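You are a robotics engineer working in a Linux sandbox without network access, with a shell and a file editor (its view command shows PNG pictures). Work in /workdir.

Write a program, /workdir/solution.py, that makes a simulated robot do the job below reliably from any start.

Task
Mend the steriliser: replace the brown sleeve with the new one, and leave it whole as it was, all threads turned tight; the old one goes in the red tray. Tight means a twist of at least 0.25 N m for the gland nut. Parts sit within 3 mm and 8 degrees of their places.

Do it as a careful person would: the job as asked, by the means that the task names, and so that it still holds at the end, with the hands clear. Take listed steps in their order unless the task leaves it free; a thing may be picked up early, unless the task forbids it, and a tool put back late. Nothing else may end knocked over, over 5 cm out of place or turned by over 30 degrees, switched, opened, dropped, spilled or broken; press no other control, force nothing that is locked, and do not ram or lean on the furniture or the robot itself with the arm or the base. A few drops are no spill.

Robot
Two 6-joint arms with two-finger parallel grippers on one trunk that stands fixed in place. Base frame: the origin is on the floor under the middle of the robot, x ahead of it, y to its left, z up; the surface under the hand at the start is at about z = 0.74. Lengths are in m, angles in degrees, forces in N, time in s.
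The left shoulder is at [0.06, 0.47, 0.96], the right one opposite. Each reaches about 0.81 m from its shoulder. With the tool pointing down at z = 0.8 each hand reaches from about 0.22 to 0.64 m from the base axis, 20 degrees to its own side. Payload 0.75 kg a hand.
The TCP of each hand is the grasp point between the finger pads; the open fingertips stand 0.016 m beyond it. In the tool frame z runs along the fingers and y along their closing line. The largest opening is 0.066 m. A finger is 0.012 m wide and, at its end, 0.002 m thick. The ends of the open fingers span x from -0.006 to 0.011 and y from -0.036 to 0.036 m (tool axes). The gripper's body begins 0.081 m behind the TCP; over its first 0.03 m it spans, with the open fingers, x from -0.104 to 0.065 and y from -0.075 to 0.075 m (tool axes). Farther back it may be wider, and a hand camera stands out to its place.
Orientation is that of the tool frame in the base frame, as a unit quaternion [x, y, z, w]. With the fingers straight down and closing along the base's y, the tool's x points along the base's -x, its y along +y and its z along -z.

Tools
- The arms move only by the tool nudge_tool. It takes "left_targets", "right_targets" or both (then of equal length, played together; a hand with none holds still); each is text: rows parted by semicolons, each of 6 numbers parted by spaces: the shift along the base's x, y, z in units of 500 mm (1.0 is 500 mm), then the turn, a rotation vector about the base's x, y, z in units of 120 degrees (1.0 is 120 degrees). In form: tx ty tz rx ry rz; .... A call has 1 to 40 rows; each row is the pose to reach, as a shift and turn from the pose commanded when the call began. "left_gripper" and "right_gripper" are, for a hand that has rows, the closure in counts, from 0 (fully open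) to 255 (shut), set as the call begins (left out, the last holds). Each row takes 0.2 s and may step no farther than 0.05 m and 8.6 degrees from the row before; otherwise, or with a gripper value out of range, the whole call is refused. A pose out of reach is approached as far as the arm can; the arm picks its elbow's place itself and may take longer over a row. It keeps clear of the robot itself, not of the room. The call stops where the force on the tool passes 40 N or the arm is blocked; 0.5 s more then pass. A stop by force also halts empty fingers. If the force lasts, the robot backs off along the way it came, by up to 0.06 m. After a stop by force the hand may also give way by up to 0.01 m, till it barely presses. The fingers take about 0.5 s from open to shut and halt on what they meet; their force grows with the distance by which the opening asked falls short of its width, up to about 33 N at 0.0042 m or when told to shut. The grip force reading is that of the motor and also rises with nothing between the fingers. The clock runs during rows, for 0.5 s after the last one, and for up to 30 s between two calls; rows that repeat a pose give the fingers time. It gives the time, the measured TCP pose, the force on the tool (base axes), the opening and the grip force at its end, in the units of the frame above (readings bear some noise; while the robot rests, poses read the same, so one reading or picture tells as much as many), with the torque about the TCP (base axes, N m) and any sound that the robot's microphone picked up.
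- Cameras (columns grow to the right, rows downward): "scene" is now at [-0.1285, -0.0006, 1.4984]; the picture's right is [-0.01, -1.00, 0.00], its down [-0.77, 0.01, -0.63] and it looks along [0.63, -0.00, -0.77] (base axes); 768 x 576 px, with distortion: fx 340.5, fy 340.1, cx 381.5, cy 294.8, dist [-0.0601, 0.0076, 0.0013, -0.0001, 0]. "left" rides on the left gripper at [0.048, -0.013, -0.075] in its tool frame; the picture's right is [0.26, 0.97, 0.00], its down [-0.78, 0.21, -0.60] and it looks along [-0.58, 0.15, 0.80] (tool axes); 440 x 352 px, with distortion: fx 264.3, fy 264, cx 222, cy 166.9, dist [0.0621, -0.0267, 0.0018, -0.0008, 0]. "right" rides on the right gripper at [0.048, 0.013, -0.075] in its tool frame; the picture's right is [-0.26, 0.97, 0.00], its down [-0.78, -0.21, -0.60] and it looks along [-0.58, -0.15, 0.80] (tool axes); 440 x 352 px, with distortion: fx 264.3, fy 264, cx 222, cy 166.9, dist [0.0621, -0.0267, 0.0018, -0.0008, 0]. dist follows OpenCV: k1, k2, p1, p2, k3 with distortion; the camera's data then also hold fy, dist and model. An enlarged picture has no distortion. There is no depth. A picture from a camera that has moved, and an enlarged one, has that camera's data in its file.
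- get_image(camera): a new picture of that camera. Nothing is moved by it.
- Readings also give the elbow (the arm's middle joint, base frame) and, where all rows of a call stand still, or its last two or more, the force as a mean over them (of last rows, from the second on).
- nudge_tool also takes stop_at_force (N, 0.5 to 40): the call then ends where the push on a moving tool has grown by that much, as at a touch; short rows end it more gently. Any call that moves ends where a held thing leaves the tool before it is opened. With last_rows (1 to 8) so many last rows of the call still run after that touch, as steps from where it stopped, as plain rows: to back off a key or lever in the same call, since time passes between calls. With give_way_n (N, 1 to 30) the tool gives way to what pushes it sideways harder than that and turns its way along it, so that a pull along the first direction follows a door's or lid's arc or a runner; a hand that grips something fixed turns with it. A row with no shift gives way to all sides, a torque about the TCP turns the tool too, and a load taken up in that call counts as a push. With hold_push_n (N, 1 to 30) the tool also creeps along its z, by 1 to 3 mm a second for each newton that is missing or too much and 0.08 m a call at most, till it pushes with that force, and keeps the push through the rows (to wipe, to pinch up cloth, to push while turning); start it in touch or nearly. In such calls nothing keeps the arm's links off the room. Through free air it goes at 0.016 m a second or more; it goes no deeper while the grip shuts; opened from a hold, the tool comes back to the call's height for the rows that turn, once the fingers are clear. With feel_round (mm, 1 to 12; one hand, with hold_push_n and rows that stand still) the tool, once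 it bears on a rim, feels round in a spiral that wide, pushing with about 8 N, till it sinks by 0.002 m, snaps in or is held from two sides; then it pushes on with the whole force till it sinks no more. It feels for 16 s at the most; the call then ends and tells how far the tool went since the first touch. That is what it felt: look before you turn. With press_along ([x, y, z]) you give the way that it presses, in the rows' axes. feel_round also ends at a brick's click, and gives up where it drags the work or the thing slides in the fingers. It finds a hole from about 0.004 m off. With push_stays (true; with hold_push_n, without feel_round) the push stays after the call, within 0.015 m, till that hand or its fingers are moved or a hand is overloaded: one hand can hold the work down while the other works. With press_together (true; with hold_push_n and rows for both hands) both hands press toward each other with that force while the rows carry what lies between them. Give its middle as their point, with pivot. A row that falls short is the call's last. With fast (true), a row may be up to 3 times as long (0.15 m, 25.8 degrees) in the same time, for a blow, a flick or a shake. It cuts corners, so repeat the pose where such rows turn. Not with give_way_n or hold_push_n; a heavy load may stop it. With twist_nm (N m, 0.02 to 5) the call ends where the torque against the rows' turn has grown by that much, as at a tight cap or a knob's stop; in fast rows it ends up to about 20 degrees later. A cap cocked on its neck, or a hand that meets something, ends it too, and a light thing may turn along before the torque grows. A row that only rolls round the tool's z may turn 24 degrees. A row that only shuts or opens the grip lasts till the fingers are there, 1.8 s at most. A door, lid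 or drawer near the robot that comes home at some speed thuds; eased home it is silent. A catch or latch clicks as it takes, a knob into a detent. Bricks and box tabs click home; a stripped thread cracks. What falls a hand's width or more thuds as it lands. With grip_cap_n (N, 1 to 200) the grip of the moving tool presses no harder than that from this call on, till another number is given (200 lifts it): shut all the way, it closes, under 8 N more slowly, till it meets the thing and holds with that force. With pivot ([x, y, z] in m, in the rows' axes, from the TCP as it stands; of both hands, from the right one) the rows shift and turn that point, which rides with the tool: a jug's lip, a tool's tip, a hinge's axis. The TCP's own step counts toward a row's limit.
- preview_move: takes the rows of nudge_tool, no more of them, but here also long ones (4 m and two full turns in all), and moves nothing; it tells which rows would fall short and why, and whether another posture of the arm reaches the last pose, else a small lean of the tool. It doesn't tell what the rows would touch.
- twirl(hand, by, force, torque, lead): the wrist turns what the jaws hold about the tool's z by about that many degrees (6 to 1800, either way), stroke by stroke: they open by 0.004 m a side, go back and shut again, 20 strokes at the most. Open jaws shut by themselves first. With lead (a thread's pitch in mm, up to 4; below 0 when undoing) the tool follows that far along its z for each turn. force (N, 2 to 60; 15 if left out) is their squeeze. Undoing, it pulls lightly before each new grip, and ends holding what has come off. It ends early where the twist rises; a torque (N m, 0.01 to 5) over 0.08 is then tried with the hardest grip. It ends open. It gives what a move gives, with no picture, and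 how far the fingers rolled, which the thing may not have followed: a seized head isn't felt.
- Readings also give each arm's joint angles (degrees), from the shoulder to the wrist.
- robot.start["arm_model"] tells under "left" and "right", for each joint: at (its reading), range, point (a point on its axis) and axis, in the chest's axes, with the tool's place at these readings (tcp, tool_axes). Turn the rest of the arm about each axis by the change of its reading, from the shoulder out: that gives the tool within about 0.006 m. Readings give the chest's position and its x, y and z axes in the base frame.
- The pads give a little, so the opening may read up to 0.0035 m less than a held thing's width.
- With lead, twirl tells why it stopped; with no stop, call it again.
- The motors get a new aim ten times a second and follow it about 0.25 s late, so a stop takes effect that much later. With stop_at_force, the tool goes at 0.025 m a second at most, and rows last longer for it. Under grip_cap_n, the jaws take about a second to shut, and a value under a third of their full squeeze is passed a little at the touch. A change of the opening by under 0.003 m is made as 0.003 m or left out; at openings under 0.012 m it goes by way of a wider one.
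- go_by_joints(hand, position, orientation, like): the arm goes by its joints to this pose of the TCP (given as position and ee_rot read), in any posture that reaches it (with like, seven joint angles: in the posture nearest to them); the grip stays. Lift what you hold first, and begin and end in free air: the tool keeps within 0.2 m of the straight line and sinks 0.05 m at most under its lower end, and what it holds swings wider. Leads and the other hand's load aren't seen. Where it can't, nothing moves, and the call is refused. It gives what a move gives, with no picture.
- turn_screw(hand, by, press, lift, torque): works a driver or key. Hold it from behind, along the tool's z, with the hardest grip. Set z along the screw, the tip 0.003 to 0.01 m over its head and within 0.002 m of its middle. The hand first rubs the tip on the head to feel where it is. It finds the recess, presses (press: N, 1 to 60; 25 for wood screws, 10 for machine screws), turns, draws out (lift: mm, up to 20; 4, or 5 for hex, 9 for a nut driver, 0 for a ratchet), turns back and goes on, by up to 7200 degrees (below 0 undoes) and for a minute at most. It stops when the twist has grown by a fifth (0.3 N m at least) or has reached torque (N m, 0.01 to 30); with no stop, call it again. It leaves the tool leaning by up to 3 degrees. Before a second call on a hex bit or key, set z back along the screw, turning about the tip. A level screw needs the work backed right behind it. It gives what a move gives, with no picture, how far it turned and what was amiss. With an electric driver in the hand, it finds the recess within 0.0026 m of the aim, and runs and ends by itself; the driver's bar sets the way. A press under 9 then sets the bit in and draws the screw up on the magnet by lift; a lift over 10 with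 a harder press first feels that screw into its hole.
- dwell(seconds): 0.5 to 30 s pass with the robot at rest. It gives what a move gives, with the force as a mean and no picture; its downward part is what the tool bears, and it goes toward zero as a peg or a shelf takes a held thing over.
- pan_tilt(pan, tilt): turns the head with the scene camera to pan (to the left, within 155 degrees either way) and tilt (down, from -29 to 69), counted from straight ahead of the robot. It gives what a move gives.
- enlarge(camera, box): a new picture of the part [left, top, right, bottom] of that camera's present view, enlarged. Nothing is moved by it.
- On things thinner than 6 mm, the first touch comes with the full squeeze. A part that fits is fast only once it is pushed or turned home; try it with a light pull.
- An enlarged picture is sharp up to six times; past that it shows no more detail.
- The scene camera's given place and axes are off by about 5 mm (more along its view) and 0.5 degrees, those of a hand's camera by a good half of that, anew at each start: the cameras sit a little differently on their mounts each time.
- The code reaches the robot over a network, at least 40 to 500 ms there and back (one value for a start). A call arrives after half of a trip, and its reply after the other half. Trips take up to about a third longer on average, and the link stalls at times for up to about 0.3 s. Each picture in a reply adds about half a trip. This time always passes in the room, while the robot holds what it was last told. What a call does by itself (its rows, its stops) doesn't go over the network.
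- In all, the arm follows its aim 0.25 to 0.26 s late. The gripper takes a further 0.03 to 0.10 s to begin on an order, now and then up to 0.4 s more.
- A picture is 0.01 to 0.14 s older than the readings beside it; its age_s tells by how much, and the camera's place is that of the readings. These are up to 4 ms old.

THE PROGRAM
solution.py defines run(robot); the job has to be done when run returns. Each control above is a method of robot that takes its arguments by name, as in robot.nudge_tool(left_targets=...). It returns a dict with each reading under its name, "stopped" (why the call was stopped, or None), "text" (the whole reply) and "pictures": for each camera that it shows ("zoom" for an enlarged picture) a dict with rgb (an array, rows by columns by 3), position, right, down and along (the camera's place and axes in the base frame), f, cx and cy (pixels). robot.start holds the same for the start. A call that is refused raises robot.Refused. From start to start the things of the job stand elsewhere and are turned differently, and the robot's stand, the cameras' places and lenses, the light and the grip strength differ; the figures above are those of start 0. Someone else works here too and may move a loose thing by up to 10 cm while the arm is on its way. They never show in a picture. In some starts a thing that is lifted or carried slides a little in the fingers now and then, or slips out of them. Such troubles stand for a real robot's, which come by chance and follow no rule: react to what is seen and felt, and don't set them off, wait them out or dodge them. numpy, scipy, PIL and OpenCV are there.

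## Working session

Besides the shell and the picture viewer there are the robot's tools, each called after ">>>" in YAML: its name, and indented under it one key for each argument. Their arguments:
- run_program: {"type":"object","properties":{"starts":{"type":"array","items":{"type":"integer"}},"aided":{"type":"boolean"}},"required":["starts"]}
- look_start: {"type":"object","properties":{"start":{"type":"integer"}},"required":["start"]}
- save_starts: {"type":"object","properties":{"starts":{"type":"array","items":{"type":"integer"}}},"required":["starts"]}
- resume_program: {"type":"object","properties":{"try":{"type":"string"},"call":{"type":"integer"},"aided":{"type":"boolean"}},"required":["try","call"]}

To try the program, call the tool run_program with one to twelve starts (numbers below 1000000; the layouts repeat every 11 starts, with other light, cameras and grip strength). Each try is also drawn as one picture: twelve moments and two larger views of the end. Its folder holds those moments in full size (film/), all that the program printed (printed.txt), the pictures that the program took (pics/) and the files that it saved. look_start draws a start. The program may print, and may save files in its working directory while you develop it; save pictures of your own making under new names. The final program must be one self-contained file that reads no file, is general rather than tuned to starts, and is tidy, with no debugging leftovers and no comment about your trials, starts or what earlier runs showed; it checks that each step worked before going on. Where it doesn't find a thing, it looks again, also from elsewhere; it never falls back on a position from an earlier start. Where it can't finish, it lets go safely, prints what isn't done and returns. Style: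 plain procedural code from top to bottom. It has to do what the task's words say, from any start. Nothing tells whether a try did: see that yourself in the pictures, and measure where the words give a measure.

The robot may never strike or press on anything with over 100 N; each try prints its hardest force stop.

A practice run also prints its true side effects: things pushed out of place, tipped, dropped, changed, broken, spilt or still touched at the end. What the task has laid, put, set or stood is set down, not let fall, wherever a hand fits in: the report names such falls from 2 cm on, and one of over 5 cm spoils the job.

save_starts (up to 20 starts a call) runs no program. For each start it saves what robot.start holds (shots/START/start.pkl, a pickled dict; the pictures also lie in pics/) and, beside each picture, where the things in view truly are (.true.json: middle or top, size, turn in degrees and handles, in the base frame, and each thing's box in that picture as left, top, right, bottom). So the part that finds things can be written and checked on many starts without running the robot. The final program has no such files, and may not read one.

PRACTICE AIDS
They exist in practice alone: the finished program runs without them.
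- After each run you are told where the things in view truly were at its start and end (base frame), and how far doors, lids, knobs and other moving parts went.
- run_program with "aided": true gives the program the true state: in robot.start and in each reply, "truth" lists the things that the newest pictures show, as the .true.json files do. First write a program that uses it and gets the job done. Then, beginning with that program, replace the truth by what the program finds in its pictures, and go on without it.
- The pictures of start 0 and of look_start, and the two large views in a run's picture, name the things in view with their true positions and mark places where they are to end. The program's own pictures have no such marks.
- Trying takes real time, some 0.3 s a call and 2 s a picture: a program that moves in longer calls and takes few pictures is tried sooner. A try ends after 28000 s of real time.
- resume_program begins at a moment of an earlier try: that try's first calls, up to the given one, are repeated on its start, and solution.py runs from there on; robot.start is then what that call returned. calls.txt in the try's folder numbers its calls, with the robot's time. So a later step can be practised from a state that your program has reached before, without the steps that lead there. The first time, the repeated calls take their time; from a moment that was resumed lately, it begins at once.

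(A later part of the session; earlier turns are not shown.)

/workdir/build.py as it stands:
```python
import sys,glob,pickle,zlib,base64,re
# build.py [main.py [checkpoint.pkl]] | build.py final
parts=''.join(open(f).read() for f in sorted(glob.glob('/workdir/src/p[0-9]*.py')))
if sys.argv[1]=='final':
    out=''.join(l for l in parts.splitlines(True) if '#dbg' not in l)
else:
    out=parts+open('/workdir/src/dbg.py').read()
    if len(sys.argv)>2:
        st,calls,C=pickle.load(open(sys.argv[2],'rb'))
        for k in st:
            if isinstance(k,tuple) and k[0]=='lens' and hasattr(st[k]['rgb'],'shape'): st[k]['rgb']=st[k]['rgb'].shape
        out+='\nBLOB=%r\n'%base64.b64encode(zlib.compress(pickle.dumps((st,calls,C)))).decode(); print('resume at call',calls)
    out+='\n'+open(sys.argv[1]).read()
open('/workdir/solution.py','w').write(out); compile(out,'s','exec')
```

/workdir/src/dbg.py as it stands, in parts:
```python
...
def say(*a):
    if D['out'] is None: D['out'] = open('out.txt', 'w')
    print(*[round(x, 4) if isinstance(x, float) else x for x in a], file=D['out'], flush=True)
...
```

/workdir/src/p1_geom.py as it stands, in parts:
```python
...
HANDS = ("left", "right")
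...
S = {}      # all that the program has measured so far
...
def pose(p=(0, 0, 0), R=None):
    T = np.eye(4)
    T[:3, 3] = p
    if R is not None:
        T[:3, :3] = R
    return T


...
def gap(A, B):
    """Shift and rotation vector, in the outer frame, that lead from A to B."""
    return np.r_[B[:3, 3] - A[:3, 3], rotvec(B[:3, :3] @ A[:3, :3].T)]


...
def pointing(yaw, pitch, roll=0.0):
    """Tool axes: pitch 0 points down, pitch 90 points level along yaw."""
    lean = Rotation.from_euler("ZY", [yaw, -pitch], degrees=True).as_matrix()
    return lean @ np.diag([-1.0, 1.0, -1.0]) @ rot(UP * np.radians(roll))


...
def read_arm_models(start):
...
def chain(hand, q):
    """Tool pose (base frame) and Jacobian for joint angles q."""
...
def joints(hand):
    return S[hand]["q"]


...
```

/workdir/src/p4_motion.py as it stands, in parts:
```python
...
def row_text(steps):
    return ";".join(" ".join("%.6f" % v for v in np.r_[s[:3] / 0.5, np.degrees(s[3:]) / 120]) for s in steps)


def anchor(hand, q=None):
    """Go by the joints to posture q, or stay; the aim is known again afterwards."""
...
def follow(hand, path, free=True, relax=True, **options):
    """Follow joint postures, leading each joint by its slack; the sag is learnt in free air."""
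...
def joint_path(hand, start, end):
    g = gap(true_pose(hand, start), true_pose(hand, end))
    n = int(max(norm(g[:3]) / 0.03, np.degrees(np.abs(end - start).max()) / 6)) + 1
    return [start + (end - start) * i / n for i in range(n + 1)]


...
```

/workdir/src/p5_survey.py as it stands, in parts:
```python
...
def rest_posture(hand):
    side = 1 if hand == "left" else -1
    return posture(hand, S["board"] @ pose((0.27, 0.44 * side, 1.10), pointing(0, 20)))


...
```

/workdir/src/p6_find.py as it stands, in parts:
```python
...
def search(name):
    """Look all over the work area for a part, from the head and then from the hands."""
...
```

```bash
cd /workdir; cat > lg.sh <<'E'
# lg.sh RUN FROM_PATTERN N [width]
r=$(ls -d /workdir/runs/$1* | tail -1); sed -n "/$2/,\$p" $r/out.txt | grep -v "^settle\|^plan\|^ \[" | sed "s/'grip_cap_n': 200//; s/nudge_ //; s/_gripper//" | head -${3:-60} | cut -c1-${4:-190}
E
sh lg.sh 028_start31 "===== cover" 60 330
```

```text
===== cover aside
travel left 1 0.1364 12
  #50 t120 l  p [-113.2  432.2  351. ] F [0.4, -0.2, 2.2] Tz -0.03 o 0.0659 0.1
match chamber [51] 0.75 moved [-0.    0.   -0.02 -0.01  0.   -0.04] 
match cover [52] 0.76 moved [-0.23 -0.11 -0.27 -0.02  1.3   0.  ] ERR [ 0.1 -0.1 -0.8] tilt 1.3/0
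confirm cover 0.7616 0.5537
  #53 t137 r {'right': 7, } p [-125.3 -451.8  350.3] F [-0.3, 0.3, 0.1] Tz -0.02 o 0.0659 0.0
travel right 1 0.0138 17
  #54 t142 r  p [ -6.6  -7.2 224.6] F [-5.0, -7.4, -2.1] Tz 0.0 o 0.0659 0.0
match chamber [55] 0.57 moved [ 0.61 -1.52  0.45 -0.23 -0.12  0.25] ERR [ 0.5 -1.2  0.9] tilt 0.3/0
  #56 t145 r  p [ -1.6  -5.5 195.8] F [0.5, 1.5, 0.2] Tz -0.01 o 0.0659 0.1
match chamber [57] 0.59 moved [ 0.4  -0.75  0.42  0.14 -0.16  0.01] ERR [ 0.2 -0.9  0.9] tilt 0.2/0
  #58 t148 r  p [  0.9  -3.5 168. ] F [3.0, 4.8, 1.1] Tz 0.03 o 0.0659 0.0
  #59 t150 r  p [ -0.5  -2.3 170.6] F [2.2, 2.6, -0.9] Tz 0.01 o 0.0659 0.0
  #60 t151 r  p [ -0.2  -2.  174.1] F [4.8, 3.8, 0.7] Tz 0.02 o 0.0659 0.1
  #61 t153 r {'right': 255, } p [ -0.9  -2.  176.6] F [-1.8, -3.0, -2.2] Tz 0.01 o 0.0405 32.6 heard: pop
  #62 t156 r  p [ -1.1  -2.3 221.8] F [0.5, 0.4, 1.0] Tz 0.02 o 0.0405 31.9
match cover [63, 64] 0.68 moved [ 0.72  0.02  1.23 -0.43  0.47  0.07] ERR [ 1.2 -1.1 -1. ] tilt 1.5/0
travel right 13 0.0016 18
  #65 t164 r  p [-160.8   29.7   56.2] F [-0.5, -1.9, 0.0] Tz 0.02 o 0.0405 31.4
match cover [66, 67] 0.76 moved [-1.04  0.03  0.49 -0.08  0.45  0.01] ERR [-0.1 -0.3 -1. ] tilt 0.6/2
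  #68 t166 r  p [-161.5   29.7   55.3] F [0.3, -1.9, 0.9] Tz 0.0 o 0.0405 31.9 right hand out of reach, approached as far as the arm can: row 2 (row 2: the arm would meet the robot's body; short by 0.01 m and 0.0 degrees)
  #69 t167 go_by_ r  p [-161.7   29.3   55.3] F [-0.5, -2.6, -0.1] Tz -0.02 o 0.0405 31.7
  #70 t168 r  p [-161.5   30.2   55.3] F [-0.4, -0.3, 0.1] Tz -0.01 o 0.0405 31.7 right hand out of reach, approached as far as the arm can: row 1 (row 1: the arm would meet the robot's body; short by 0.015 m and 1.0 degrees)
  #71 t169 go_by_ r  p [-161.4   31.2   55.3] F [-0.5, -1.9, 1.9] Tz -0.04 o 0.0405 32.0
  #72 t170 r  p [-160.2   32.9   54.8] F [0.5, 0.8, 1.8] Tz -0.05 o 0.0405 31.8 right hand out of reach, approached as far as the arm can: row 1 (row 1: the arm would meet the robot's body; short by 0.021 m and 1.0 degrees)
  #73 t171 go_by_ r  p [-158.5   35.1   51. ] F [0.6, 1.0, 2.0] Tz 0.0 o 0.0405 32.0
  #74 t172 r  p [-158.3   35.6   50.9] F [0.4, 0.4, 2.8] Tz 0.0 o 0.0405 31.9 right hand out of reach, approached as far as the arm can: row 1 (row 1: the arm would meet the robot's body; short by 0.03 m and 2.0 degrees)
```

```bash
cd /workdir; sh lg.sh 028_start22 "===== nut" 75 230
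```

```text
===== nut aside
match chamber [109] 0.79 moved [ 0.08  0.   -0.12  0.01  0.    0.  ] 
match nut [110] 0.71 moved [-0.32 -0.08 -0.02  0.04  0.21  0.  ] ERR [ 0.3  0.2 -0.6] tilt 0.3/0
confirm nut 0.7052 1.0
  #111 t230 r {'right': 7, } p [-161.4 -393.   357.3] F [-0.5, 0.0, -0.3] Tz -0.02 o 0.0645 0.1
travel right 1 0.0146 16
  #112 t235 r  p [ -1.2   0.8 202.9] F [-5.8, -6.1, -3.2] Tz -0.02 o 0.0645 0.1
match chamber [113] 0.51 moved [-1.28 -1.67 -0.42 -0.24  0.04  0.12] ERR [-0.7 -1.  -0.5] tilt 0.2/0
  #114 t237 r  p [  0.2   0.1 175.7] F [-0.7, -1.0, -0.7] Tz 0.0 o 0.0645 0.0
match chamber [115] 0.52 moved [-1.63 -1.69 -0.41 -0.25  0.05  0.12] ERR [-1.  -1.  -0.5] tilt 0.2/0
  #116 t240 r  p [ -1.2  -2.3 145.2] F [4.9, 4.6, 0.1] Tz 0.01 o 0.0645 0.0
  #117 t241 r  p [ -1.7  -1.2 153.2] F [-1.1, -1.5, -2.1] Tz -0.03 o 0.0645 0.2
  #118 t243 r  p [ -0.7   0.4 158.8] F [3.6, 3.8, 1.0] Tz 0.02 o 0.0645 0.0
  #119 t244 r  p [ -1.    0.4 159.1] F [-4.1, -3.7, -1.5] Tz -0.01 o 0.0645 0.1
  #120 t245 r  p [ -1.5  -1.3 151.7] F [2.9, 2.5, -1.1] Tz 0.0 o 0.0645 0.1
  #121 t247 r {'right': 255, } p [ -1.6  -1.2 151.7] F [5.6, 5.1, 0.5] Tz 0.0 o 0.0447 33.1
  #122 t249 r  p [ -1.8  -1.4 151.8] F [-1.3, -2.5, -1.4] Tz 0.0 o 0.0447 33.0
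  #123 t250 r  p [ -3.7   0.3 151. ] F [-5.6, -3.8, 0.3] Tz 0.52 o 0.0444 31.9
  #124 t252 r  p [ -4.1   0.  150.2] F [-0.4, -0.4, 1.1] Tz 0.4 o 0.0447 33.5
  #125 t253 r  p [ -4.1   0.2 150. ] F [3.0, 2.4, 1.2] Tz 0.42 o 0.0447 32.9
  #126 t254 r  p [ -4.4  -0.1 150. ] F [-0.8, -0.9, -1.2] Tz 0.01 o 0.0447 33.3
  #127 t256 r {'right': 7, } p [ -3.1   0.9 153.8] F [3.5, 4.4, 0.7] Tz 0.01 o 0.0645 0.1
  #128 t258 r  p [ -2.4   0.4 155.6] F [-3.9, -3.3, -2.4] Tz -0.03 o 0.0645 0.0
  #129 t260 r  p [ -1.9   0.7 154.9] F [4.7, 5.2, 1.7] Tz 0.0 o 0.0645 0.0
  #130 t261 r  p [ -1.8   0.8 153.7] F [5.4, 5.7, 1.2] Tz 0.0 o 0.0645 0.2
  #131 t262 r  p [ -1.5  -0.8 153.4] F [7.3, 7.4, 1.5] Tz 0.02 o 0.0645 0.1
  #132 t264 r {'right': 255, } p [ -2.1  -0.5 151.8] F [-0.9, 1.4, -2.1] Tz -0.03 o 0.0444 32.9
  #133 t266 r  p [ -2.2  -0.5 151.9] F [-5.1, -5.0, -2.9] Tz 0.04 o 0.0444 32.8
  #134 t268 r  p [ -3.7  -0.5 152.2] F [-7.5, -7.2, -4.8] Tz 0.27 o 0.0441 32.5
  #135 t269 r  p [ -2.1  -0.1 152.4] F [-1.6, -0.9, -0.7] Tz 0.38 o 0.0429 28.9
  #136 t271 r  p [ -2.9  -0.3 152.5] F [-5.1, -4.9, -0.1] Tz 0.4 o 0.0429 28.4
  #137 t272 r  p [ -2.8  -0.4 152.5] F [-3.6, -0.8, -1.1] Tz 0.14 o 0.0429 29.0
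  #138 t273 r {'right': 7, } p [ -2.4  -0.5 153.5] F [-3.8, -3.2, -2.6] Tz 0.02 o 0.0639 0.1
  #139 t275 r  p [ -3.2  -0.  154.2] F [-0.8, -0.6, -0.2] Tz 0.0 o 0.0642 1.0
  #140 t277 r  p [ -0.2  -0.9 158.2] F [-5.4, -4.8, -1.8] Tz 0.0 o 0.0639 0.0
  #141 t278 r  p [  0.2  -0.3 158.4] F [-1.6, -1.4, -1.6] Tz 0.0 o 0.0639 0.1
  #142 t279 r  p [ -2.3  -1.  159.5] F [-4.3, -4.2, -2.3] Tz 0.01 o 0.0639 0.1
  #143 t281 r  p [  0.2   0.3 163.9] F [-2.5, -2.1, -0.8] Tz 0.02 o 0.0639 0.0
  #144 t282 r  p [ -1.4  -1.6 153.9] F [5.4, 5.7, 0.7] Tz 0.0 o 0.0639 0.1
  #145 t284 r {'right': 255, } p [  1.3  -4.8 153.8] F [1.4, 0.1, 1.8] Tz -0.05 o 0.0441 33.0
  #146 t286 r  p [  1.3  -4.6 153.9] F [-8.5, -10.9, 0.0] Tz 0.03 o 0.0441 33.2
  #147 t288 r  p [ -2.1   4.2 156.4] F [0.4, 6.4, 1.8] Tz 0.13 o 0.0318 30.4
  #148 t289 r  p [ -1.    4.4 157. ] F [7.0, 7.4, -1.8] Tz -0.01 o 0.0 25.0 stopped in row 2 (right hand): the held thing left the tool; the commanded pose is now the measured one
  #149 t290 go_by_ r  p [ -0.5   5.3 158.2] F [-3.9, -4.6, -5.0] Tz 0.02 o 0.0 25.2
  #150 t291 r  p [  1.5   8.  161.2] F [9.7, 10.2, 6.3] Tz 0.02 o 0.0 25.4
  #151 t293 r {'right': 7, } p [ -0.9   6.8 160.5] F [0.4, -0.8, 0.1] Tz 0.01 o 0.0639 0.1
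  #152 t294 r  p [ -8.8  14.2 163.1] F [-2.5, 5.9, 6.8] Tz -0.28 o 0.0639 0.1
  #153 t295 r  p [ -7.8  12.1 163.8] F [-5.5, -1.0, 0.6] Tz -0.16 o 0.0636 0.0
  #154 t297 r  p [ -9.8   8.1 165.1] F [-7.5, -1.6, -2.8] Tz 0.12 o 0.063 0.0
  #155 t298 r  p [ -9.3   7.4 165.1] F [-11.5, -1.1, 0.4] Tz -0.01 o 0.0627 0.0
  #156 t300 r  p [ -5.2   4.1 165.1] F [-2.8, 8.7, 8.8] Tz -0.03 o 0.0627 0.0
  #157 t302 r {'right': 255, } p [  8.4  -9.7 159.5] F [-2.0, -2.2, 0.3] Tz 0.01 o 0.0 26.0
TROUBLE the fingers missed the nut
  #158 t303 r  p [ 15.2 -15.2 158.5] F [-3.5, -1.8, -0.5] Tz 0.01 o 0.0 25.7
  #159 t305 r {'right': 0, } p [ 11.8 -12.4 159.7] F [1.9, 7.3, 6.4] Tz -0.05 o 0.0654 0.1
travel right 1 0.0002 30
  #160 t310 r  p [ -62.6 -321.7  366.2] F [3.4, 1.5, 2.7] Tz 0.02 o 0.066 0.0
  #161 t313 r  p [-159.5 -401.   353.1] F [0.2, 0.0, 2.9] Tz 0.03 o 0.066 0.1
match chamber [162] 0.11 moved [ 5.28 11.37  0.01 -0.    0.    2.79] 
match chamber [163] 0.67 moved [ 59.55 -74.6   -0.    -0.     0.     3.08] 
match chamber [164] 0.57 moved [-0.03 -0.15 -0.02 -0.01  0.    0.8 ] 
match nut [165] 0.79 moved [-0.01  0.31 -0.16  0.45  0.14  0.  ] ERR [ 0.9 -0.4 -0.8] tilt 0.7/0
confirm nut 0.7861 1.0
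  #166 t318 r {'right': 7, } p [-159.5 -401.   352.3] F [0.0, -0.7, 1.4] Tz 0.04 o 0.066 0.0
travel right 1 0.0144 15
  #167 t323 r  p [ 61.5 -75.6 197.4] F [-7.4, -6.1, -2.7] Tz -0.04 o 0.066 0.1
match chamber [168] 0.46 moved [-1.83 -1.6  -0.24 -0.27 -0.02 -0.05] ERR [-0.7 -1.6 -0.4] tilt 0.2/0
  #169 t325 r  p [ 57.8 -75.4 171.6] F [-2.2, -2.5, -1.6] Tz 0.01 o 0.066 0.1
match chamber [170] 0.44 moved [-1.66 -1.28 -0.32 -0.22 -0.13  0.03] ERR [-0.7 -1.4 -0.5] tilt 0.2/0
  #171 t328 r  p [ 56.  -76.4 141. ] F [9.3, 7.0, 1.2] Tz 0.01 o 0.066 0.0
  #172 t329 r  p [ 57.9 -75.1 154.4] F [-3.7, -2.7, -2.2] Tz 0.02 o 0.066 0.0
  #173 t331 r  p [ 58.7 -74.6 157.5] F [-2.4, -2.3, -3.5] Tz -0.04 o 0.066 0.1
  #174 t332 r  p [ 59.1 -74.2 158.1] F [4.1, 3.1, -0.3] Tz 0.01 o 0.066 0.1
  #175 t333 r  p [ 58.3 -75.7 154.6] F [-5.7, -3.6, -1.2] Tz 0.01 o 0.066 0.1
  #176 t335 r  p [ 58.2 -75.5 154.6] F [-6.6, -5.5, -1.9] Tz 0.0 o 0.066 0.1
```

```bash
cd /workdir; sh lg.sh 028_start23 "===== nut" 200 200 | grep -v "^confirm\|^travel" | sed -n '1,32p;52,200p' | cut -c1-260
```

```text
===== nut aside
match chamber [116] 0.7 moved [ 0.06  0.01 -0.09 -0.   -0.   -0.01] 
match nut [117] 0.61 moved [-0.38 -0.13  0.    0.16  0.7  -0.  ] ERR [ 0.6 -0.7 -0.4] tilt 0.7/0
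  #118 t250 l {'left': 7, } p [-107.3  313.3  353. ] F [-0.8, -0.1, -1.6] Tz -0.02 o 0.0646 0.1
  #119 t254 l  p [ -0.9  -0.2 200.8] F [-1.4, 3.0, -0.7] Tz 0.0 o 0.0646 0.2
match chamber [120] 0.56 moved [-0.26 -0.4   1.07 -0.26 -0.42 -0.22] ERR [ 0.1 -0.6  1.1] tilt 0.5/0
  #121 t257 l  p [  0.1  -0.  178.7] F [2.8, -3.9, 0.8] Tz -0.03 o 0.0646 0.1
match chamber [122] 0.6 moved [-0.6  -0.73  0.84 -0.28 -0.34 -0.24] ERR [-0.2 -0.9  0.9] tilt 0.5/0
  #123 t260 l  p [ -0.3  -0.3 153.6] F [2.2, -1.3, 0.7] Tz 0.03 o 0.0646 0.1
  #124 t262 l  p [ -0.1   0.  155. ] F [4.2, -5.4, 0.0] Tz 0.02 o 0.0646 0.0
  #125 t264 l  p [ -0.3   0.7 154.2] F [3.4, -2.5, -0.1] Tz 0.01 o 0.0646 0.1
  #126 t265 l  p [ -0.7   0.8 154.1] F [1.4, -0.9, -0.5] Tz 0.01 o 0.0646 0.1
  #127 t267 l {'left': 255, } p [ -1.2   1.2 154.2] F [1.0, -2.9, -0.1] Tz -0.05 o 0.0449 32.0
  #128 t269 l  p [ -1.3   1.2 154.3] F [1.5, -1.4, -13.3] Tz -0.04 o 0.0449 31.7
  #129 t271 l  p [ -1.5   1.6 155.4] F [-1.9, 1.6, -16.0] Tz -0.05 o 0.0449 31.6
  #130 t273 l  p [ -1.3   2.  156.4] F [-0.8, 1.9, -10.6] Tz -0.03 o 0.0446 31.8
  #131 t274 l  p [ -2.7   1.6 156.6] F [-3.0, 1.7, -10.1] Tz 0.0 o 0.0446 32.5
  #132 t275 l  p [ -2.8   1.6 156.6] F [-1.4, 0.3, -8.8] Tz 0.01 o 0.0446 31.3
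  #133 t277 l {'left': 7, } p [ -2.3   1.6 157.9] F [-2.1, 2.3, -2.4] Tz 0.03 o 0.0636 0.1
  #134 t279 l  p [ -1.4   0.9 158.4] F [1.5, -0.9, -0.6] Tz 0.02 o 0.0636 0.0
  #135 t281 l  p [ -1.3   0.9 158.7] F [3.0, -1.7, 0.4] Tz 0.0 o 0.0636 0.0
  #136 t282 l  p [ -1.    0.9 158.9] F [1.5, -2.3, -0.4] Tz -0.02 o 0.0636 0.1
  #137 t283 l  p [ -1.1  -0.1 156.1] F [-0.1, 0.1, 0.3] Tz 0.0 o 0.0636 0.0
  #138 t286 l {'left': 255, } p [ -1.6  -0.5 156.1] F [1.2, -1.1, 2.9] Tz -0.02 o 0.0444 32.4
  #139 t287 l  p [ -3.2   1.  156.5] F [-3.5, 3.9, -18.1] Tz 0.03 o 0.0444 32.0
  #140 t289 l  p [ -3.1   0.6 157.5] F [-1.4, 2.5, -6.2] Tz -0.04 o 0.0444 31.9
  #141 t291 l  p [ -2.8   0.6 158.7] F [-4.0, 4.3, -8.0] Tz -0.01 o 0.0442 31.5
  #142 t292 l  p [ -2.7   0.5 159. ] F [-0.2, 0.7, -5.8] Tz -0.04 o 0.0442 31.9
  #143 t294 l  p [ -2.6   0.5 159. ] F [3.8, -2.9, -1.7] Tz 0.08 o 0.0442 31.3
  #144 t295 l {'left': 7, } p [ -3.5  -0.3 158.9] F [1.1, -2.6, -0.9] Tz -0.03 o 0.0643 0.1
  #145 t297 l  p [ -2.7  -0.3 159.7] F [1.0, -1.4, -0.6] Tz -0.01 o 0.0643 0.1
  #146 t299 l  p [ -2.5  -0.4 160.2] F [0.4, 1.2, -1.5] Tz 0.01 o 0.0643 0.1
  #166 t332 l  p [ -1.4  -1.1 171. ] F [-1.3, 0.2, -3.4] Tz 0.01 o 0.0442 31.9
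pull 6.1927 [-1.3   0.22 -3.4 ]
  #167 t334 l  p [ -1.1  -0.9 195.5] F [-3.6, 3.4, -2.8] Tz 0.01 o 0.0442 31.6
match nut [168, 169] 0.68 moved [-1.83  2.01 -0.32 -0.75 -0.29  0.  ] ERR [-0.9 -0.7 -0.3] tilt 1.3/1
  #170 t345 l  p [-162.4  116.2   50.3] F [1.0, -1.3, 0.6] Tz -0.04 o 0.0442 31.9
match nut [171, 172] 0.64 moved [-1.25  0.05 -0.68  0.55  0.16 -0.01] ERR [ 0.4  0.5 -2.1] tilt 0.2/2
  #173 t348 l  p [-161.   120.    29.4] F [0.9, -3.1, -0.8] Tz 0.0 o 0.0442 31.6
  #174 t350 l  p [-160.8  120.    18.5] F [0.9, -1.5, 1.7] Tz -0.01 o 0.0442 32.1
lower 0.1039
  #175 t352 l  p [-161.3  120.6   17.4] F [0.6, -0.4, 7.4] Tz -0.03 o 0.0442 31.3
  #176 t353 l  p [-161.2  119.2   19.8] F [2.0, -3.5, -2.1] Tz 0.04 o 0.0442 32.0
  #177 t355 l {'left': 7, } p [-161.3  119.6   19.7] F [1.6, -2.0, -1.1] Tz 0.05 o 0.0643 0.1
  #178 t357 l  p [-162.3  120.7   81.9] F [-1.0, 0.7, -1.5] Tz 0.01 o 0.0643 0.1
  #179 t362 l  p [-109.7  313.7  351.8] F [-1.4, 1.2, -3.2] Tz 0.01 o 0.0643 0.0
match chamber [180] 0.66 moved [-3.54 -1.53  0.1  -0.    0.01  9.23] 
match nut [181] 0.47 moved [ 0.88 -0.27 -0.38  0.53  2.07  0.49] ERR [ 0.3  0.6 -0.4] tilt 2.1/0
CHECKPOINT s3 181
===== old sleeve tray
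match chamber [182] 0.67 moved [-0.08 -0.02  0.11 -0.    0.01 -0.01] 
match tray [183] 0.98 moved [-0.51  2.2   0.03  0.   -0.01 -0.12] 
match old sleeve [184] 0.61 moved [-1.19 -0.02 -1.01 -0.64  1.07 -0.  ] ERR [ 0.4 -0.3 -1.2] tilt 1.3/0
  #185 t371 r {'right': 61, } p [-123.4 -568.9  355.8] F [0.4, 0.4, 0.5] Tz -0.02 o 0.0499 0.1
  #186 t377 r  p [-40.5 -32.  193. ] F [-2.1, -3.9, 0.0] Tz -0.04 o 0.0499 0.1
match chamber [187] 0.65 moved [-0.95 -1.46  0.54 -0.23 -0.25  0.03] ERR [-1.  -1.2  0.8] tilt 0.4/0
  #188 t380 r  p [-19.5 -15.6 179.2] F [-0.8, -4.7, -0.5] Tz 0.06 o 0.0499 0.0
match chamber [189] 0.56 moved [-1.29 -1.6   0.3  -0.19 -0.19  0.03] ERR [-1.3 -1.4  0.6] tilt 0.3/0
  #190 t382 r  p [ -6.2  -3.5 162.6] F [-2.8, -6.2, 0.2] Tz 0.05 o 0.0499 0.0
  #191 t384 r  p [ -8.3  -5.9 157.2] F [2.0, 4.8, -0.1] Tz -0.05 o 0.0499 0.1
  #192 t385 r  p [ -5.9  -2.7 164.1] F [0.7, 1.8, 0.1] Tz -0.09 o 0.0499 0.1
  #193 t387 r  p [ -7.   -3.9 162. ] F [1.3, 3.6, 0.6] Tz -0.04 o 0.0499 0.1
  #194 t389 r {'right': 255, } p [ -7.2  -4.  161.8] F [1.5, 3.1, 0.1] Tz 0.02 o 0.03 31.7
  #195 t394 r  p [ -6.2  -4.1 298.7] F [-0.9, -1.5, -0.5] Tz -0.09 o 0.03 31.8
match old sleeve [196, 197] 0.88 moved [ 3.7   3.43 -0.3   1.48 -1.27  0.01] ERR [ 0.9 -0.7 -1.4] tilt 0.4/0
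  #198 t405 r  p [-103.1 -193.2   79.6] F [0.0, -0.4, 1.2] Tz -0.07 o 0.03 32.1 right hand out of reach, approached as far as the arm can: row 39 (row 39: the arm would meet the robot's body; short by
  #199 t406 go_by_ r  p [-104.5 -194.4   77. ] F [-0.4, -0.3, -2.2] Tz 0.07 o 0.03 31.6
match old sleeve [200, 201] 0.86 moved [ 0.   -0.53  4.72 -0.01 -0.95 -0.29] ERR [-1.8 -0.   1.4] tilt 88.1/87
  #202 t408 r  p [-103.8 -191.5   76.4] F [0.2, 1.8, 1.8] Tz -0.12 o 0.03 32.0 right hand out of reach, approached as far as the arm can: row 1 (row 1: the arm would meet the robot's body; short by 0.
  #203 t409 go_by_ r  p [-103.7 -188.9   75.1] F [-0.3, -2.5, 1.3] Tz -0.1 o 0.03 31.9
  #204 t410 r  p [-103.3 -188.3   74.4] F [-0.5, -2.5, 0.5] Tz -0.1 o 0.03 31.7 right hand out of reach, approached as far as the arm can: row 1 (row 1: the arm would meet the robot's body; short by 0
```

```bash
cd /workdir; sh lg.sh 028_start24 "===== old" 330 150 | grep -v "^travel\|^match chamber\|^CHECK" | awk '/=====/{s=$0} {if (s ~ /nut chamber/ && $0 ~ /^  #/) next; print}' | sed 's/F \[[^,]*, [^,]*, /Fz [/' | cut -c1-135
```

```text
===== old sleeve tray
match tray [185] 0.48 moved [ 0.6   0.08 -0.06  0.   -0.   -0.52] 
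match old sleeve [186] 0.72 moved [-0.33 -0.07  0.06 -0.09  0.43 -0.  ] ERR [ 0.  -0.3 -0.4] tilt 0.5/0
confirm old sleeve 0.7188 0.2432
  #187 t361 l {'left': 61, } p [-155.1  284.3  358.5] Fz [-0.4] Tz -0.01 o 0.0502 0.0
  #188 t367 l  p [-37.7 -44.  181.1] Fz [0.0] Tz -0.09 o 0.0502 0.1
  #190 t369 l  p [-16.1 -16.9 173.5] Fz [-0.6] Tz 0.07 o 0.0502 0.1
  #192 t372 l  p [ -2.3  -1.  160. ] Fz [-0.8] Tz 0.0 o 0.0502 0.1
  #193 t373 l  p [ -1.2  -2.7 166.3] Fz [-1.9] Tz 0.11 o 0.0502 0.0
  #194 t375 l  p [ -1.5  -2.8 165.8] Fz [-0.5] Tz -0.1 o 0.0502 0.0
  #195 t376 l  p [ -1.8  -2.4 163.9] Fz [-0.1] Tz -0.06 o 0.0502 0.0
  #196 t378 l {'left': 255, } p [ -2.   -2.  164.3] Fz [0.7] Tz -0.02 o 0.0264 29.9
  #197 t383 l  p [ -2.9  -0.8 303.2] Fz [-2.5] Tz -0.11 o 0.0214 29.9
match old sleeve [198, 199] 0.84 moved [-1.77 -2.86 -2.28 -0.18  0.05  0.  ] ERR [ 0.1 -0.1  0.2] tilt 0.9/0
  #200 t392 l  p [ -55.4 -132.5  224.5] Fz [-1.2] Tz 0.07 o 0.0211 30.1
  #201 t397 l  p [-105.1 -191.1   50.4] Fz [0.4] Tz 0.08 o 0.0211 30.3
match old sleeve [202, 203] 0.82 moved [ 0.25  1.31 -5.48  0.03  3.51  0.46] ERR [-0.7  0.5  0.9] tilt 84.6/85
  #204 t399 l  p [-104.9 -193.3   30. ] Fz [-0.9] Tz 0.11 o 0.0211 29.7
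  #205 t401 l  p [-104.7 -194.3   22.2] Fz [1.9] Tz 0.06 o 0.0211 30.3
lower 2.449
  #206 t402 l  p [-104.  -195.2   21.9] Fz [3.8] Tz 0.11 o 0.0211 29.9
  #207 t404 l  p [-104.1 -196.3   21.6] Fz [-0.5] Tz -0.01 o 0.0211 30.1
  #208 t405 l {'left': 61, } p [-103.9 -196.5   22.3] Fz [-1.0] Tz 0.02 o 0.0496 0.1
  #209 t408 l  p [-135.4 -196.2   74. ] Fz [-1.3] Tz -0.01 o 0.0502 0.1
  #210 t415 l  p [-99.5 239.5 356.2] Fz [2.8] Tz -0.02 o 0.0502 0.1
  #211 t417 l  p [-157.2  284.2  362.9] Fz [3.0] Tz -0.02 o 0.0502 0.0
match tray [213] 0.53 moved [-0.41 -0.62 -0.08  0.   -0.    0.39] 
match old sleeve [214] 0.86 moved [ 1.71 -6.61 -0.41 -0.51 -0.4   0.41] ERR [ 0.8  0.1 -1.2] tilt 88.4/88
confirm old sleeve 0.8634 0.2465
===== new sleeve chamber
match new sleeve [216] 0.78 moved [ 0.87 -2.06 -0.61 -0.98 -0.42 -3.26] ERR [0.3 0.2 0.3] tilt 0.3/0
confirm new sleeve 0.7754 0.9084
  #217 t423 l {'left': 61, } p [-157.7  284.9  361.8] Fz [0.0] Tz -0.02 o 0.0502 0.1
  #218 t426 l  p [ 76.1 129.8 191.5] Fz [-0.4] Tz -0.02 o 0.0502 0.1
match new sleeve [219] 0.72 moved [-0.78 -1.63 -0.74 -0.14  0.6  -0.  ] ERR [ 0.3 -1.3 -0.4] tilt 0.3/0
  #220 t429 l  p [ 91.4 115.8 168.3] Fz [-0.3] Tz -0.06 o 0.0502 0.1
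match new sleeve [221] 0.74 moved [-0.89 -1.61 -0.3  -0.1   0.57  0.  ] ERR [ 0.1 -1.3  0. ] tilt 0.3/0
  #222 t432 l  p [ 99.6 108.4 146.5] Fz [0.3] Tz -0.05 o 0.0502 0.0
  #223 t434 l {'left': 255, } p [100.4 107.7 147.2] Fz [0.8] Tz 0.05 o 0.0288 30.3
  #224 t436 l  p [ 99.8 107.2 175.8] Fz [-2.4] Tz -0.01 o 0.0288 30.2
match new sleeve [225, 226] 0.76 moved [-0.57  0.63  1.22  0.33  1.08 -0.01] ERR [-0.8 -0.7  0.8] tilt 1.6/2
  #227 t442 l  p [ -4.4   2.8 303.4] Fz [0.2] Tz -0.02 o 0.0288 29.9
  #228 t447 r  p [ -45.3 -166.9  212.8] Fz [-1.7] Tz -0.03 o 0.066 0.1
match new sleeve [229, 230] 0.67 moved [ 1.13 -0.56 -0.96  0.12  0.76  0.  ] ERR [ 1.6 -0.2 -0.6] tilt 1.1/0
  #231 t450 l  p [ -7.4   3.3 303.9] Fz [1.0] Tz -0.01 o 0.0288 30.1
match new sleeve [232, 233] 0.66 moved [-0.07  0.02 -0.31  0.03  0.    0.  ] ERR [ 1.2  0.3 -0.2] tilt 0.1/1
line up new sleeve [ 0.07 -0.1   1.49 -0.04 -0.01  0.  ]
  #234 t454 l  p [ -7.    2.7 278.4] Fz [2.0] Tz 0.0 o 0.0288 30.0
lower 1.027
  #235 t461 l {'stop_at_force': 20} p [ -6.4   3.1 166.1] Fz [1.5] Tz 0.03 o 0.0288 29.7
lower 0.7233
  #236 t462 l  p [ -5.6   2.5 165.7] Fz [4.6] Tz 0.02 o 0.0288 30.0
  #237 t463 l  p [ -5.4   2.7 165.7] Fz [-1.5] Tz 0.03 o 0.0288 30.1
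  #238 t465 l {'left': 61, } p [ -5.5   2.5 165.8] Fz [1.0] Tz 0.03 o 0.0499 0.2
  #239 t467 l  p [-33.2  16.8 219.2] Fz [0.3] Tz 0.01 o 0.0499 0.0
  #240 t471 l  p [-154.6  283.1  359.5] Fz [1.9] Tz -0.01 o 0.0499 0.0
  #241 t476 r  p [-155.2 -598.4  358.2] Fz [1.4] Tz 0.02 o 0.066 0.1
match new sleeve [243] 0.74 moved [-0.21  0.03 -0.14  0.09  0.33 -0.  ] ERR [ 0.6  0.1 -0.8] tilt 0.4/0
confirm new sleeve 0.7411 0.3577
===== nut chamber
match nut [245] 0.59 moved [ 0.35  0.14 -0.62  0.12  0.33  0.66] ERR [ 0.3  0.3 -1.1] tilt 1.2/0
confirm nut 0.5871 1.0
match nut [248] 0.55 moved [-0.5   0.41 -2.15  2.11  0.77 -0.04] ERR [-0.   0.3 -3.3] tilt 3.2/0
match nut [250] 0.54 moved [-0.63 -0.62 -1.55 -0.23  1.5   0.01] ERR [ 0.  -0.2 -2.7] tilt 2.6/0
match nut [257, 258] 0.62 moved [ 0.87 -0.42  1.24  0.44 -0.2  -0.01] ERR [ 0.3  0.3 -1.4] tilt 2.3/1
match nut [261, 262] 0.76 moved [ 2.01  0.42  0.41  0.83 -3.29  0.  ] ERR [ 1.5  0.7 -0.8] tilt 2.6/2
match nut [267, 268] 0.69 moved [ 0.05  0.58  0.38  0.55  0.04 -0.01] ERR [ 1.6  0.6 -0.3] tilt 0.8/1
line up nut [ 0.95 -1.55 -0.4  -0.73 -0.22  0.  ]
match nut [270, 271] 0.71 moved [ 0.27 -0.08 -0.1   0.17  0.14 -0.01] ERR [ 1.3  0.7 -1. ] tilt 0.2/1
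line up nut [ 0.18  0.59  0.3  -0.02 -0.12  0.  ]
lower 0.2931
screw 319.3634 [0.02]
screw 638.7256 [0.05]
screw 958.0061 [0.07]
screw 1098.2131 [0.08, 0.21, 0.29, 0.36]
match nut [324] 0.7 moved [-0.18 -0.24  0.06 -0.21  0.25 -0.  ] ERR [ 0.5 -0.2 -0.7] tilt 0.4/0
confirm nut 0.6963 1.0
===== lamp chamber
match lamp [326] 0.9 moved [ 0.57  0.02 -0.19  0.13 -0.19  0.  ] ERR [ 3.1  1.7 -0.1] tilt 3.3/0
confirm lamp 0.903 0.7669
  #327 t630 l {'left': 61, } p [-155.9  284.   358.8] Fz [-1.1] Tz -0.04 o 0.0499 0.0
  #328 t635 l  p [-95.4 203.8 193. ] Fz [0.0] Tz -0.01 o 0.0499 0.1
match lamp [329] 0.46 moved [-1.78 -0.03 -0.35 -0.3   0.74  0.01] ERR [ 2.3  2.1 -0.4] tilt 2.5/0
  #330 t637 l  p [-84.3 188.7 170.4] Fz [0.4] Tz 0.02 o 0.0499 0.0
match lamp [331] 0.61 moved [-8.04 -1.11 -0.31 -0.74  3.41  0.07] ERR [-0.5  1.6 -0.3] tilt 1.2/0
  #332 t640 l  p [-76.7 178.6 147.2] Fz [-1.6] Tz -0.07 o 0.0499 0.1
  #333 t642 l {'left': 255, } p [-76.5 178.3 147.6] Fz [0.4] Tz -0.02 o 0.0264 30.4
  #334 t646 l  p [-76.6 179.  226.8] Fz [-2.5] Tz 0.06 o 0.0267 29.7
match lamp [335, 336] 0.85 moved [-0.41 -2.68 -2.02 -0.87  0.66  0.  ] ERR [-0.2  0.5 -1.1] tilt 0.6/1
  #337 t652 l  p [ -4.2   1.6 326.7] Fz [2.1] Tz 0.03 o 0.0267 29.9
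  #338 t657 r  p [ -46.2 -165.7  209.3] Fz [-1.3] Tz 0.0 o 0.066 0.1
match lamp [339, 340] 0.87 moved [ 1.4   0.24 -0.99  0.16  0.19  0.  ] ERR [ 0.7  0.5 -0.7] tilt 0.4/0
  #341 t660 l  p [ -4.2   2.6 327.1] Fz [1.2] Tz -0.02 o 0.0267 29.7
match lamp [342, 343] 0.87 moved [ 0.02  0.04 -0.05  0.05 -0.06 -0.  ] ERR [ 0.7  0.1 -0.8] tilt 0.3/0
line up lamp [ 0.03 -0.19  0.98 -0.17 -0.12  0.  ]
  #344 t664 l  p [ -3.9   2.6 297.2] Fz [1.9] Tz -0.02 o 0.0267 29.5
lower -2.8035
  #345 t671 l {'stop_at_force': 20} p [ -3.2   2.2 183. ] Fz [5.7] Tz 0.03 o 0.0267 30.1
lower -0.0221
  #346 t672 l  p [ -3.   2. 183.] Fz [6.6] Tz -0.01 o 0.0267 29.7
  #347 t674 l  p [ -3.3   2.1 183. ] Fz [-0.3] Tz -0.05 o 0.0267 30.7
  #348 t675 l {'left': 61, } p [ -2.7   1.7 183.4] Fz [0.7] Tz 0.02 o 0.0505 0.1
  #349 t677 l  p [-28.1  15.9 238. ] Fz [0.0] Tz 0.01 o 0.0505 0.1
  #350 t681 l  p [-155.2  283.1  360. ] Fz [1.9] Tz -0.02 o 0.0505 0.1
  #351 t686 r  p [-155.3 -597.4  357.4] Fz [1.4] Tz -0.02 o 0.066 0.2
match lamp [353] 0.88 moved [ 1.48  1.31  1.47  0.91 -1.26  0.  ] ERR [-0.5  1.2  0.6] tilt 1.5/0
confirm lamp 0.8816 0.2913
===== cover chamber
match cover [355] 0.74 moved [-0.08 -0.43  0.27  0.09  0.08  0.01] ERR [-0.2  0.2  1.3] tilt 1.6/0
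confirm cover 0.7427 1.0
  #356 t691 l {'left': 7, } p [-156.2  283.3  358. ] Fz [1.5] Tz 0.0 o 0.0645 0.1
  #357 t695 l  p [-169.6    3.3   74.4] Fz [0.3] Tz 0.01 o 0.0645 0.0
match cover [358] 0.69 moved [ 0.04  1.02 -0.23  0.13 -0.13 -0.01] ERR [-0.2  1.2  1.1] tilt 1.5/0
  #359 t698 l  p [-163.2    1.5   45.1] Fz [0.3] Tz 0.04 o 0.0645 0.1
match cover [360] 0.74 moved [ 0.37  0.92 -0.72  0.07 -0.08 -0.01] ERR [0.1 1.1 0.6] tilt 1.5/0
  #361 t700 l  p [-159.9   -1.7   21.5] Fz [0.4] Tz -0.01 o 0.0645 0.1
  #362 t702 l  p [-158.9   -1.5   23. ] Fz [-1.8] Tz -0.05 o 0.0645 0.0
  #363 t703 l  p [-159.7   -2.    22.7] Fz [-1.0] Tz 0.02 o 0.0645 0.0
  #364 t705 l  p [-159.9    0.9   21.2] Fz [0.4] Tz 0.04 o 0.0645 0.1
  #365 t707 l {'left': 255, } p [-159.9    1.4   20.8] Fz [0.7] Tz 0.02 o 0.0409 29.8
  #366 t709 l  p [-159.     1.3   50.5] Fz [-1.6] Tz -0.01 o 0.0409 30.4
match cover [367, 368] 0.74 moved [-0.68  0.51  0.09 -1.14  0.09  0.02] ERR [-0.3  0.9  0.4] tilt 1.9/0
  #369 t717 l  p [  0.3   1.2 210.5] Fz [0.6] Tz -0.01 o 0.0409 29.4
  #370 t722 r  p [ -43.9 -167.9  207.9] Fz [-0.9] Tz -0.03 o 0.066 0.1
match cover [371, 372] 0.76 moved [ 1.24  0.26 -0.5   0.11 -1.89 -0.  ] ERR [-0.2 -0.1  0. ] tilt 1.4/1
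  #373 t725 l  p [  0.2   1.7 216.8] Fz [-2.0] Tz 0.02 o 0.0409 29.8
  #374 t726 l  p [  0.6   0.9 212.3] Fz [-1.4] Tz -0.04 o 0.0409 30.2
  #375 t728 l  p [  1.5  -0.  213.1] Fz [0.3] Tz 0.01 o 0.0409 29.8
  #376 t729 l  p [ -0.7   1.2 213.9] Fz [0.5] Tz 0.0 o 0.0409 29.5
match cover [377, 378] 0.69 moved [-0.03 -0.27  0.89  0.58 -0.36  0.01] ERR [0.8 0.1 1.1] tilt 0.7/0
line up cover [ 0.97 -0.23 -0.48 -0.66  0.38  0.  ]
  #379 t734 l {'stop_at_force': 20} p [  0.5   0.6 176.3] Fz [4.5] Tz 0.02 o 0.0409 30.2
lower 1.9333
  #380 t736 l  p [  0.8   0.2 175.9] Fz [19.0] Tz -0.05 o 0.0409 30.1
  #381 t738 l  p [  0.7   0.  174.4] Fz [22.8] Tz 0.02 o 0.0409 30.3 heard: snap
  #382 t739 l  p [  0.3   0.2 174.4] Fz [-2.6] Tz 0.03 o 0.0409 30.5
  #383 t742 l {'left': 7, } p [  0.4   0.4 174.1] Fz [0.3] Tz -0.04 o 0.0639 0.1
  #384 t744 l  p [ -7.4   7.8 234.5] Fz [-0.8] Tz 0.03 o 0.0639 0.2
  #385 t748 l  p [-155.7  283.   360.8] Fz [1.1] Tz 0.01 o 0.0639 0.0
  #386 t753 r  p [-154.7 -598.5  359.6] Fz [1.3] Tz 0.01 o 0.066 0.1
match cover [388] 0.71 moved [-0.13 -0.1  -0.36  0.07  1.25  0.  ] ERR [ 1.6  0.6 -1.8] tilt 1.4/0
confirm cover 0.7093 0.5539
```

View /workdir/runs/028_start24/film.png

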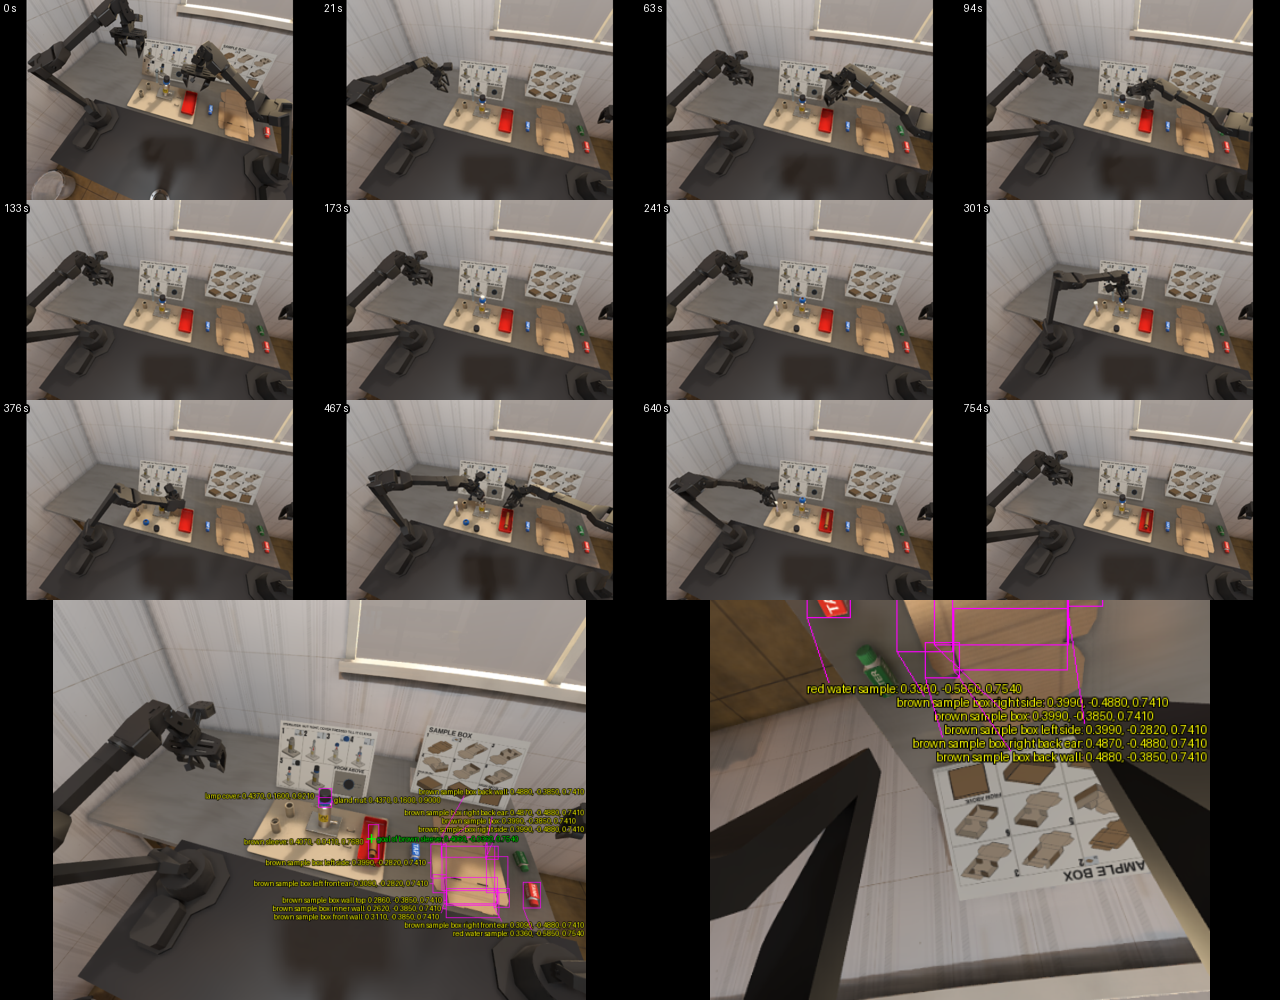

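```bash
cd /workdir; cat > dev/m22.py <<'E'
def run(robot):
    import re
    S.clear(); S.update(robot=robot, things={}, fast=set(), head=np.eye(4), board=np.eye(4))
    read_arm_models(robot.start)
    for hand in HANDS:
        anchor(hand); follow(hand, joint_path(hand, joints(hand), rest_posture(hand)))
    for h,ys in (('left',(0.3,0.22,0.15,0.08,0,-0.06)),('right',(0,-0.15,-0.25))):
        here=chain(h,S[h]['aim'])[0]
        for y in ys:
            for z in (0.76,0.8,0.9,1.0):
                xs=np.arange(0.29,0.09,-0.005)[:39]
                s=1 if h=='left' else -1
                steps=[gap(here,pose((x,y,z),pointing(-90*s,0))) for x in xs]
                try: t=robot.preview_move(**{h+'_targets':row_text(steps)})['text']
                except Exception as e: t=repr(e)
                m=re.search(r'rows? (\d+)',t)
                say(h,y,z,xs[int(m.group(1))-1] if m else None,t[:230].replace('\n',' | '))
E
python3 build.py dev/m22.py
```

```text
(no output)
```

>>> run_program:
  starts: [31]
  aided: true

```text
start 31: the program ran to its end; ended at 17 s after 40 calls; force stops 0; side effects: none; picture: runs/029_start31/film.png
truly, at the start (base frame, m): new sleeve middle [0.3, -0.035, 0.823], turned -90.0 degrees; gland nut middle [0.386, 0.01, 0.9], turned -90.0 degrees; lamp cover middle [0.386, 0.01, 0.921], turned -90.0 degrees; scrap top [0.356, -0.185, 0.754], turned -90.0 degrees; lamp chamber middle [0.386, 0.01, 0.822], turned -90.0 degrees; beige work board middle [0.341, 0.01, 0.775], turned -90.0 degrees; red tray middle [0.356, -0.185, 0.765], turned -90.0 degrees; steriliser leaflet middle [0.641, 0.082, 0.873], turned -100.0 degrees; blue water sample middle [0.346, -0.345, 0.754], turned -178.0 degrees
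truly, at the end (base frame, m): new sleeve middle [0.3, -0.035, 0.823], turned -90.0 degrees; gland nut middle [0.386, 0.01, 0.9], turned -90.0 degrees; lamp cover middle [0.386, 0.01, 0.921], turned -90.0 degrees; scrap top [0.356, -0.185, 0.754], turned -90.0 degrees; brown sample box left front ear middle [0.259, -0.432, 0.741], turned to -0.0 degrees (shut 90.0, open 0.0); brown sample box left side middle [0.349, -0.432, 0.741], turned to 0.0 degrees (shut 90.0, open 0.0); blue water sample middle [0.346, -0.345, 0.754], turned -178.0 degrees; brown sample box front wall middle [0.261, -0.535, 0.741], turned to -0.0 degrees (shut 90.0, open 0.0); brown sample box wall top middle [0.236, -0.535, 0.741], turned to -0.0 degrees (shut 90.0, open 0.0); brown sample box inner wall middle [0.212, -0.535, 0.741], turned to 0.0 degrees (shut 90.0, open 0.0); brown sample box middle [0.349, -0.535, 0.741], turned -90.0 degrees; brown sample box left back ear middle [0.437, -0.432, 0.741], turned to 0.0 degrees (shut 90.0, open 0.0); brown sample box back wall middle [0.438, -0.535, 0.741], turned to -0.0 degrees (shut 90.0, open 0.0); brown sample box right front ear middle [0.259, -0.638, 0.741], turned to -0.0 degrees (shut 90.0, open 0.0); brown sample box right side middle [0.349, -0.638, 0.741], turned to 0.0 degrees (shut 90.0, open 0.0); brown sample box left lid wing middle [0.523, -0.442, 0.741], turned to 0.0 degrees (shut 90.0, open 0.0)
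truly, parts that move: brown sample box left front ear turns from 90 (shut) to 0 (open) degrees: -0 at the start, -0 to -0 on the way, -0 at the end; brown sample box left side turns from 90 (shut) to 0 (open) degrees: 0 at the start, 0 to 0 on the way, 0 at the end; brown sample box front wall turns from 90 (shut) to 0 (open) degrees: -0 at the start, -0 to -0 on the way, -0 at the end; brown sample box wall top turns from 90 (shut) to 0 (open) degrees: -0 at the start, -0 to -0 on the way, -0 at the end; brown sample box inner wall turns from 90 (shut) to 0 (open) degrees: 0 at the start, 0 to 0 on the way, 0 at the end; brown sample box left back ear turns from 90 (shut) to 0 (open) degrees: 0 at the start, 0 to 0 on the way, 0 at the end; brown sample box back wall turns from 90 (shut) to 0 (open) degrees: -0 at the start, -0 to -0 on the way, -0 at the end; brown sample box right front ear turns from 90 (shut) to 0 (open) degrees: -0 at the start, -0 to -0 on the way, -0 at the end
```

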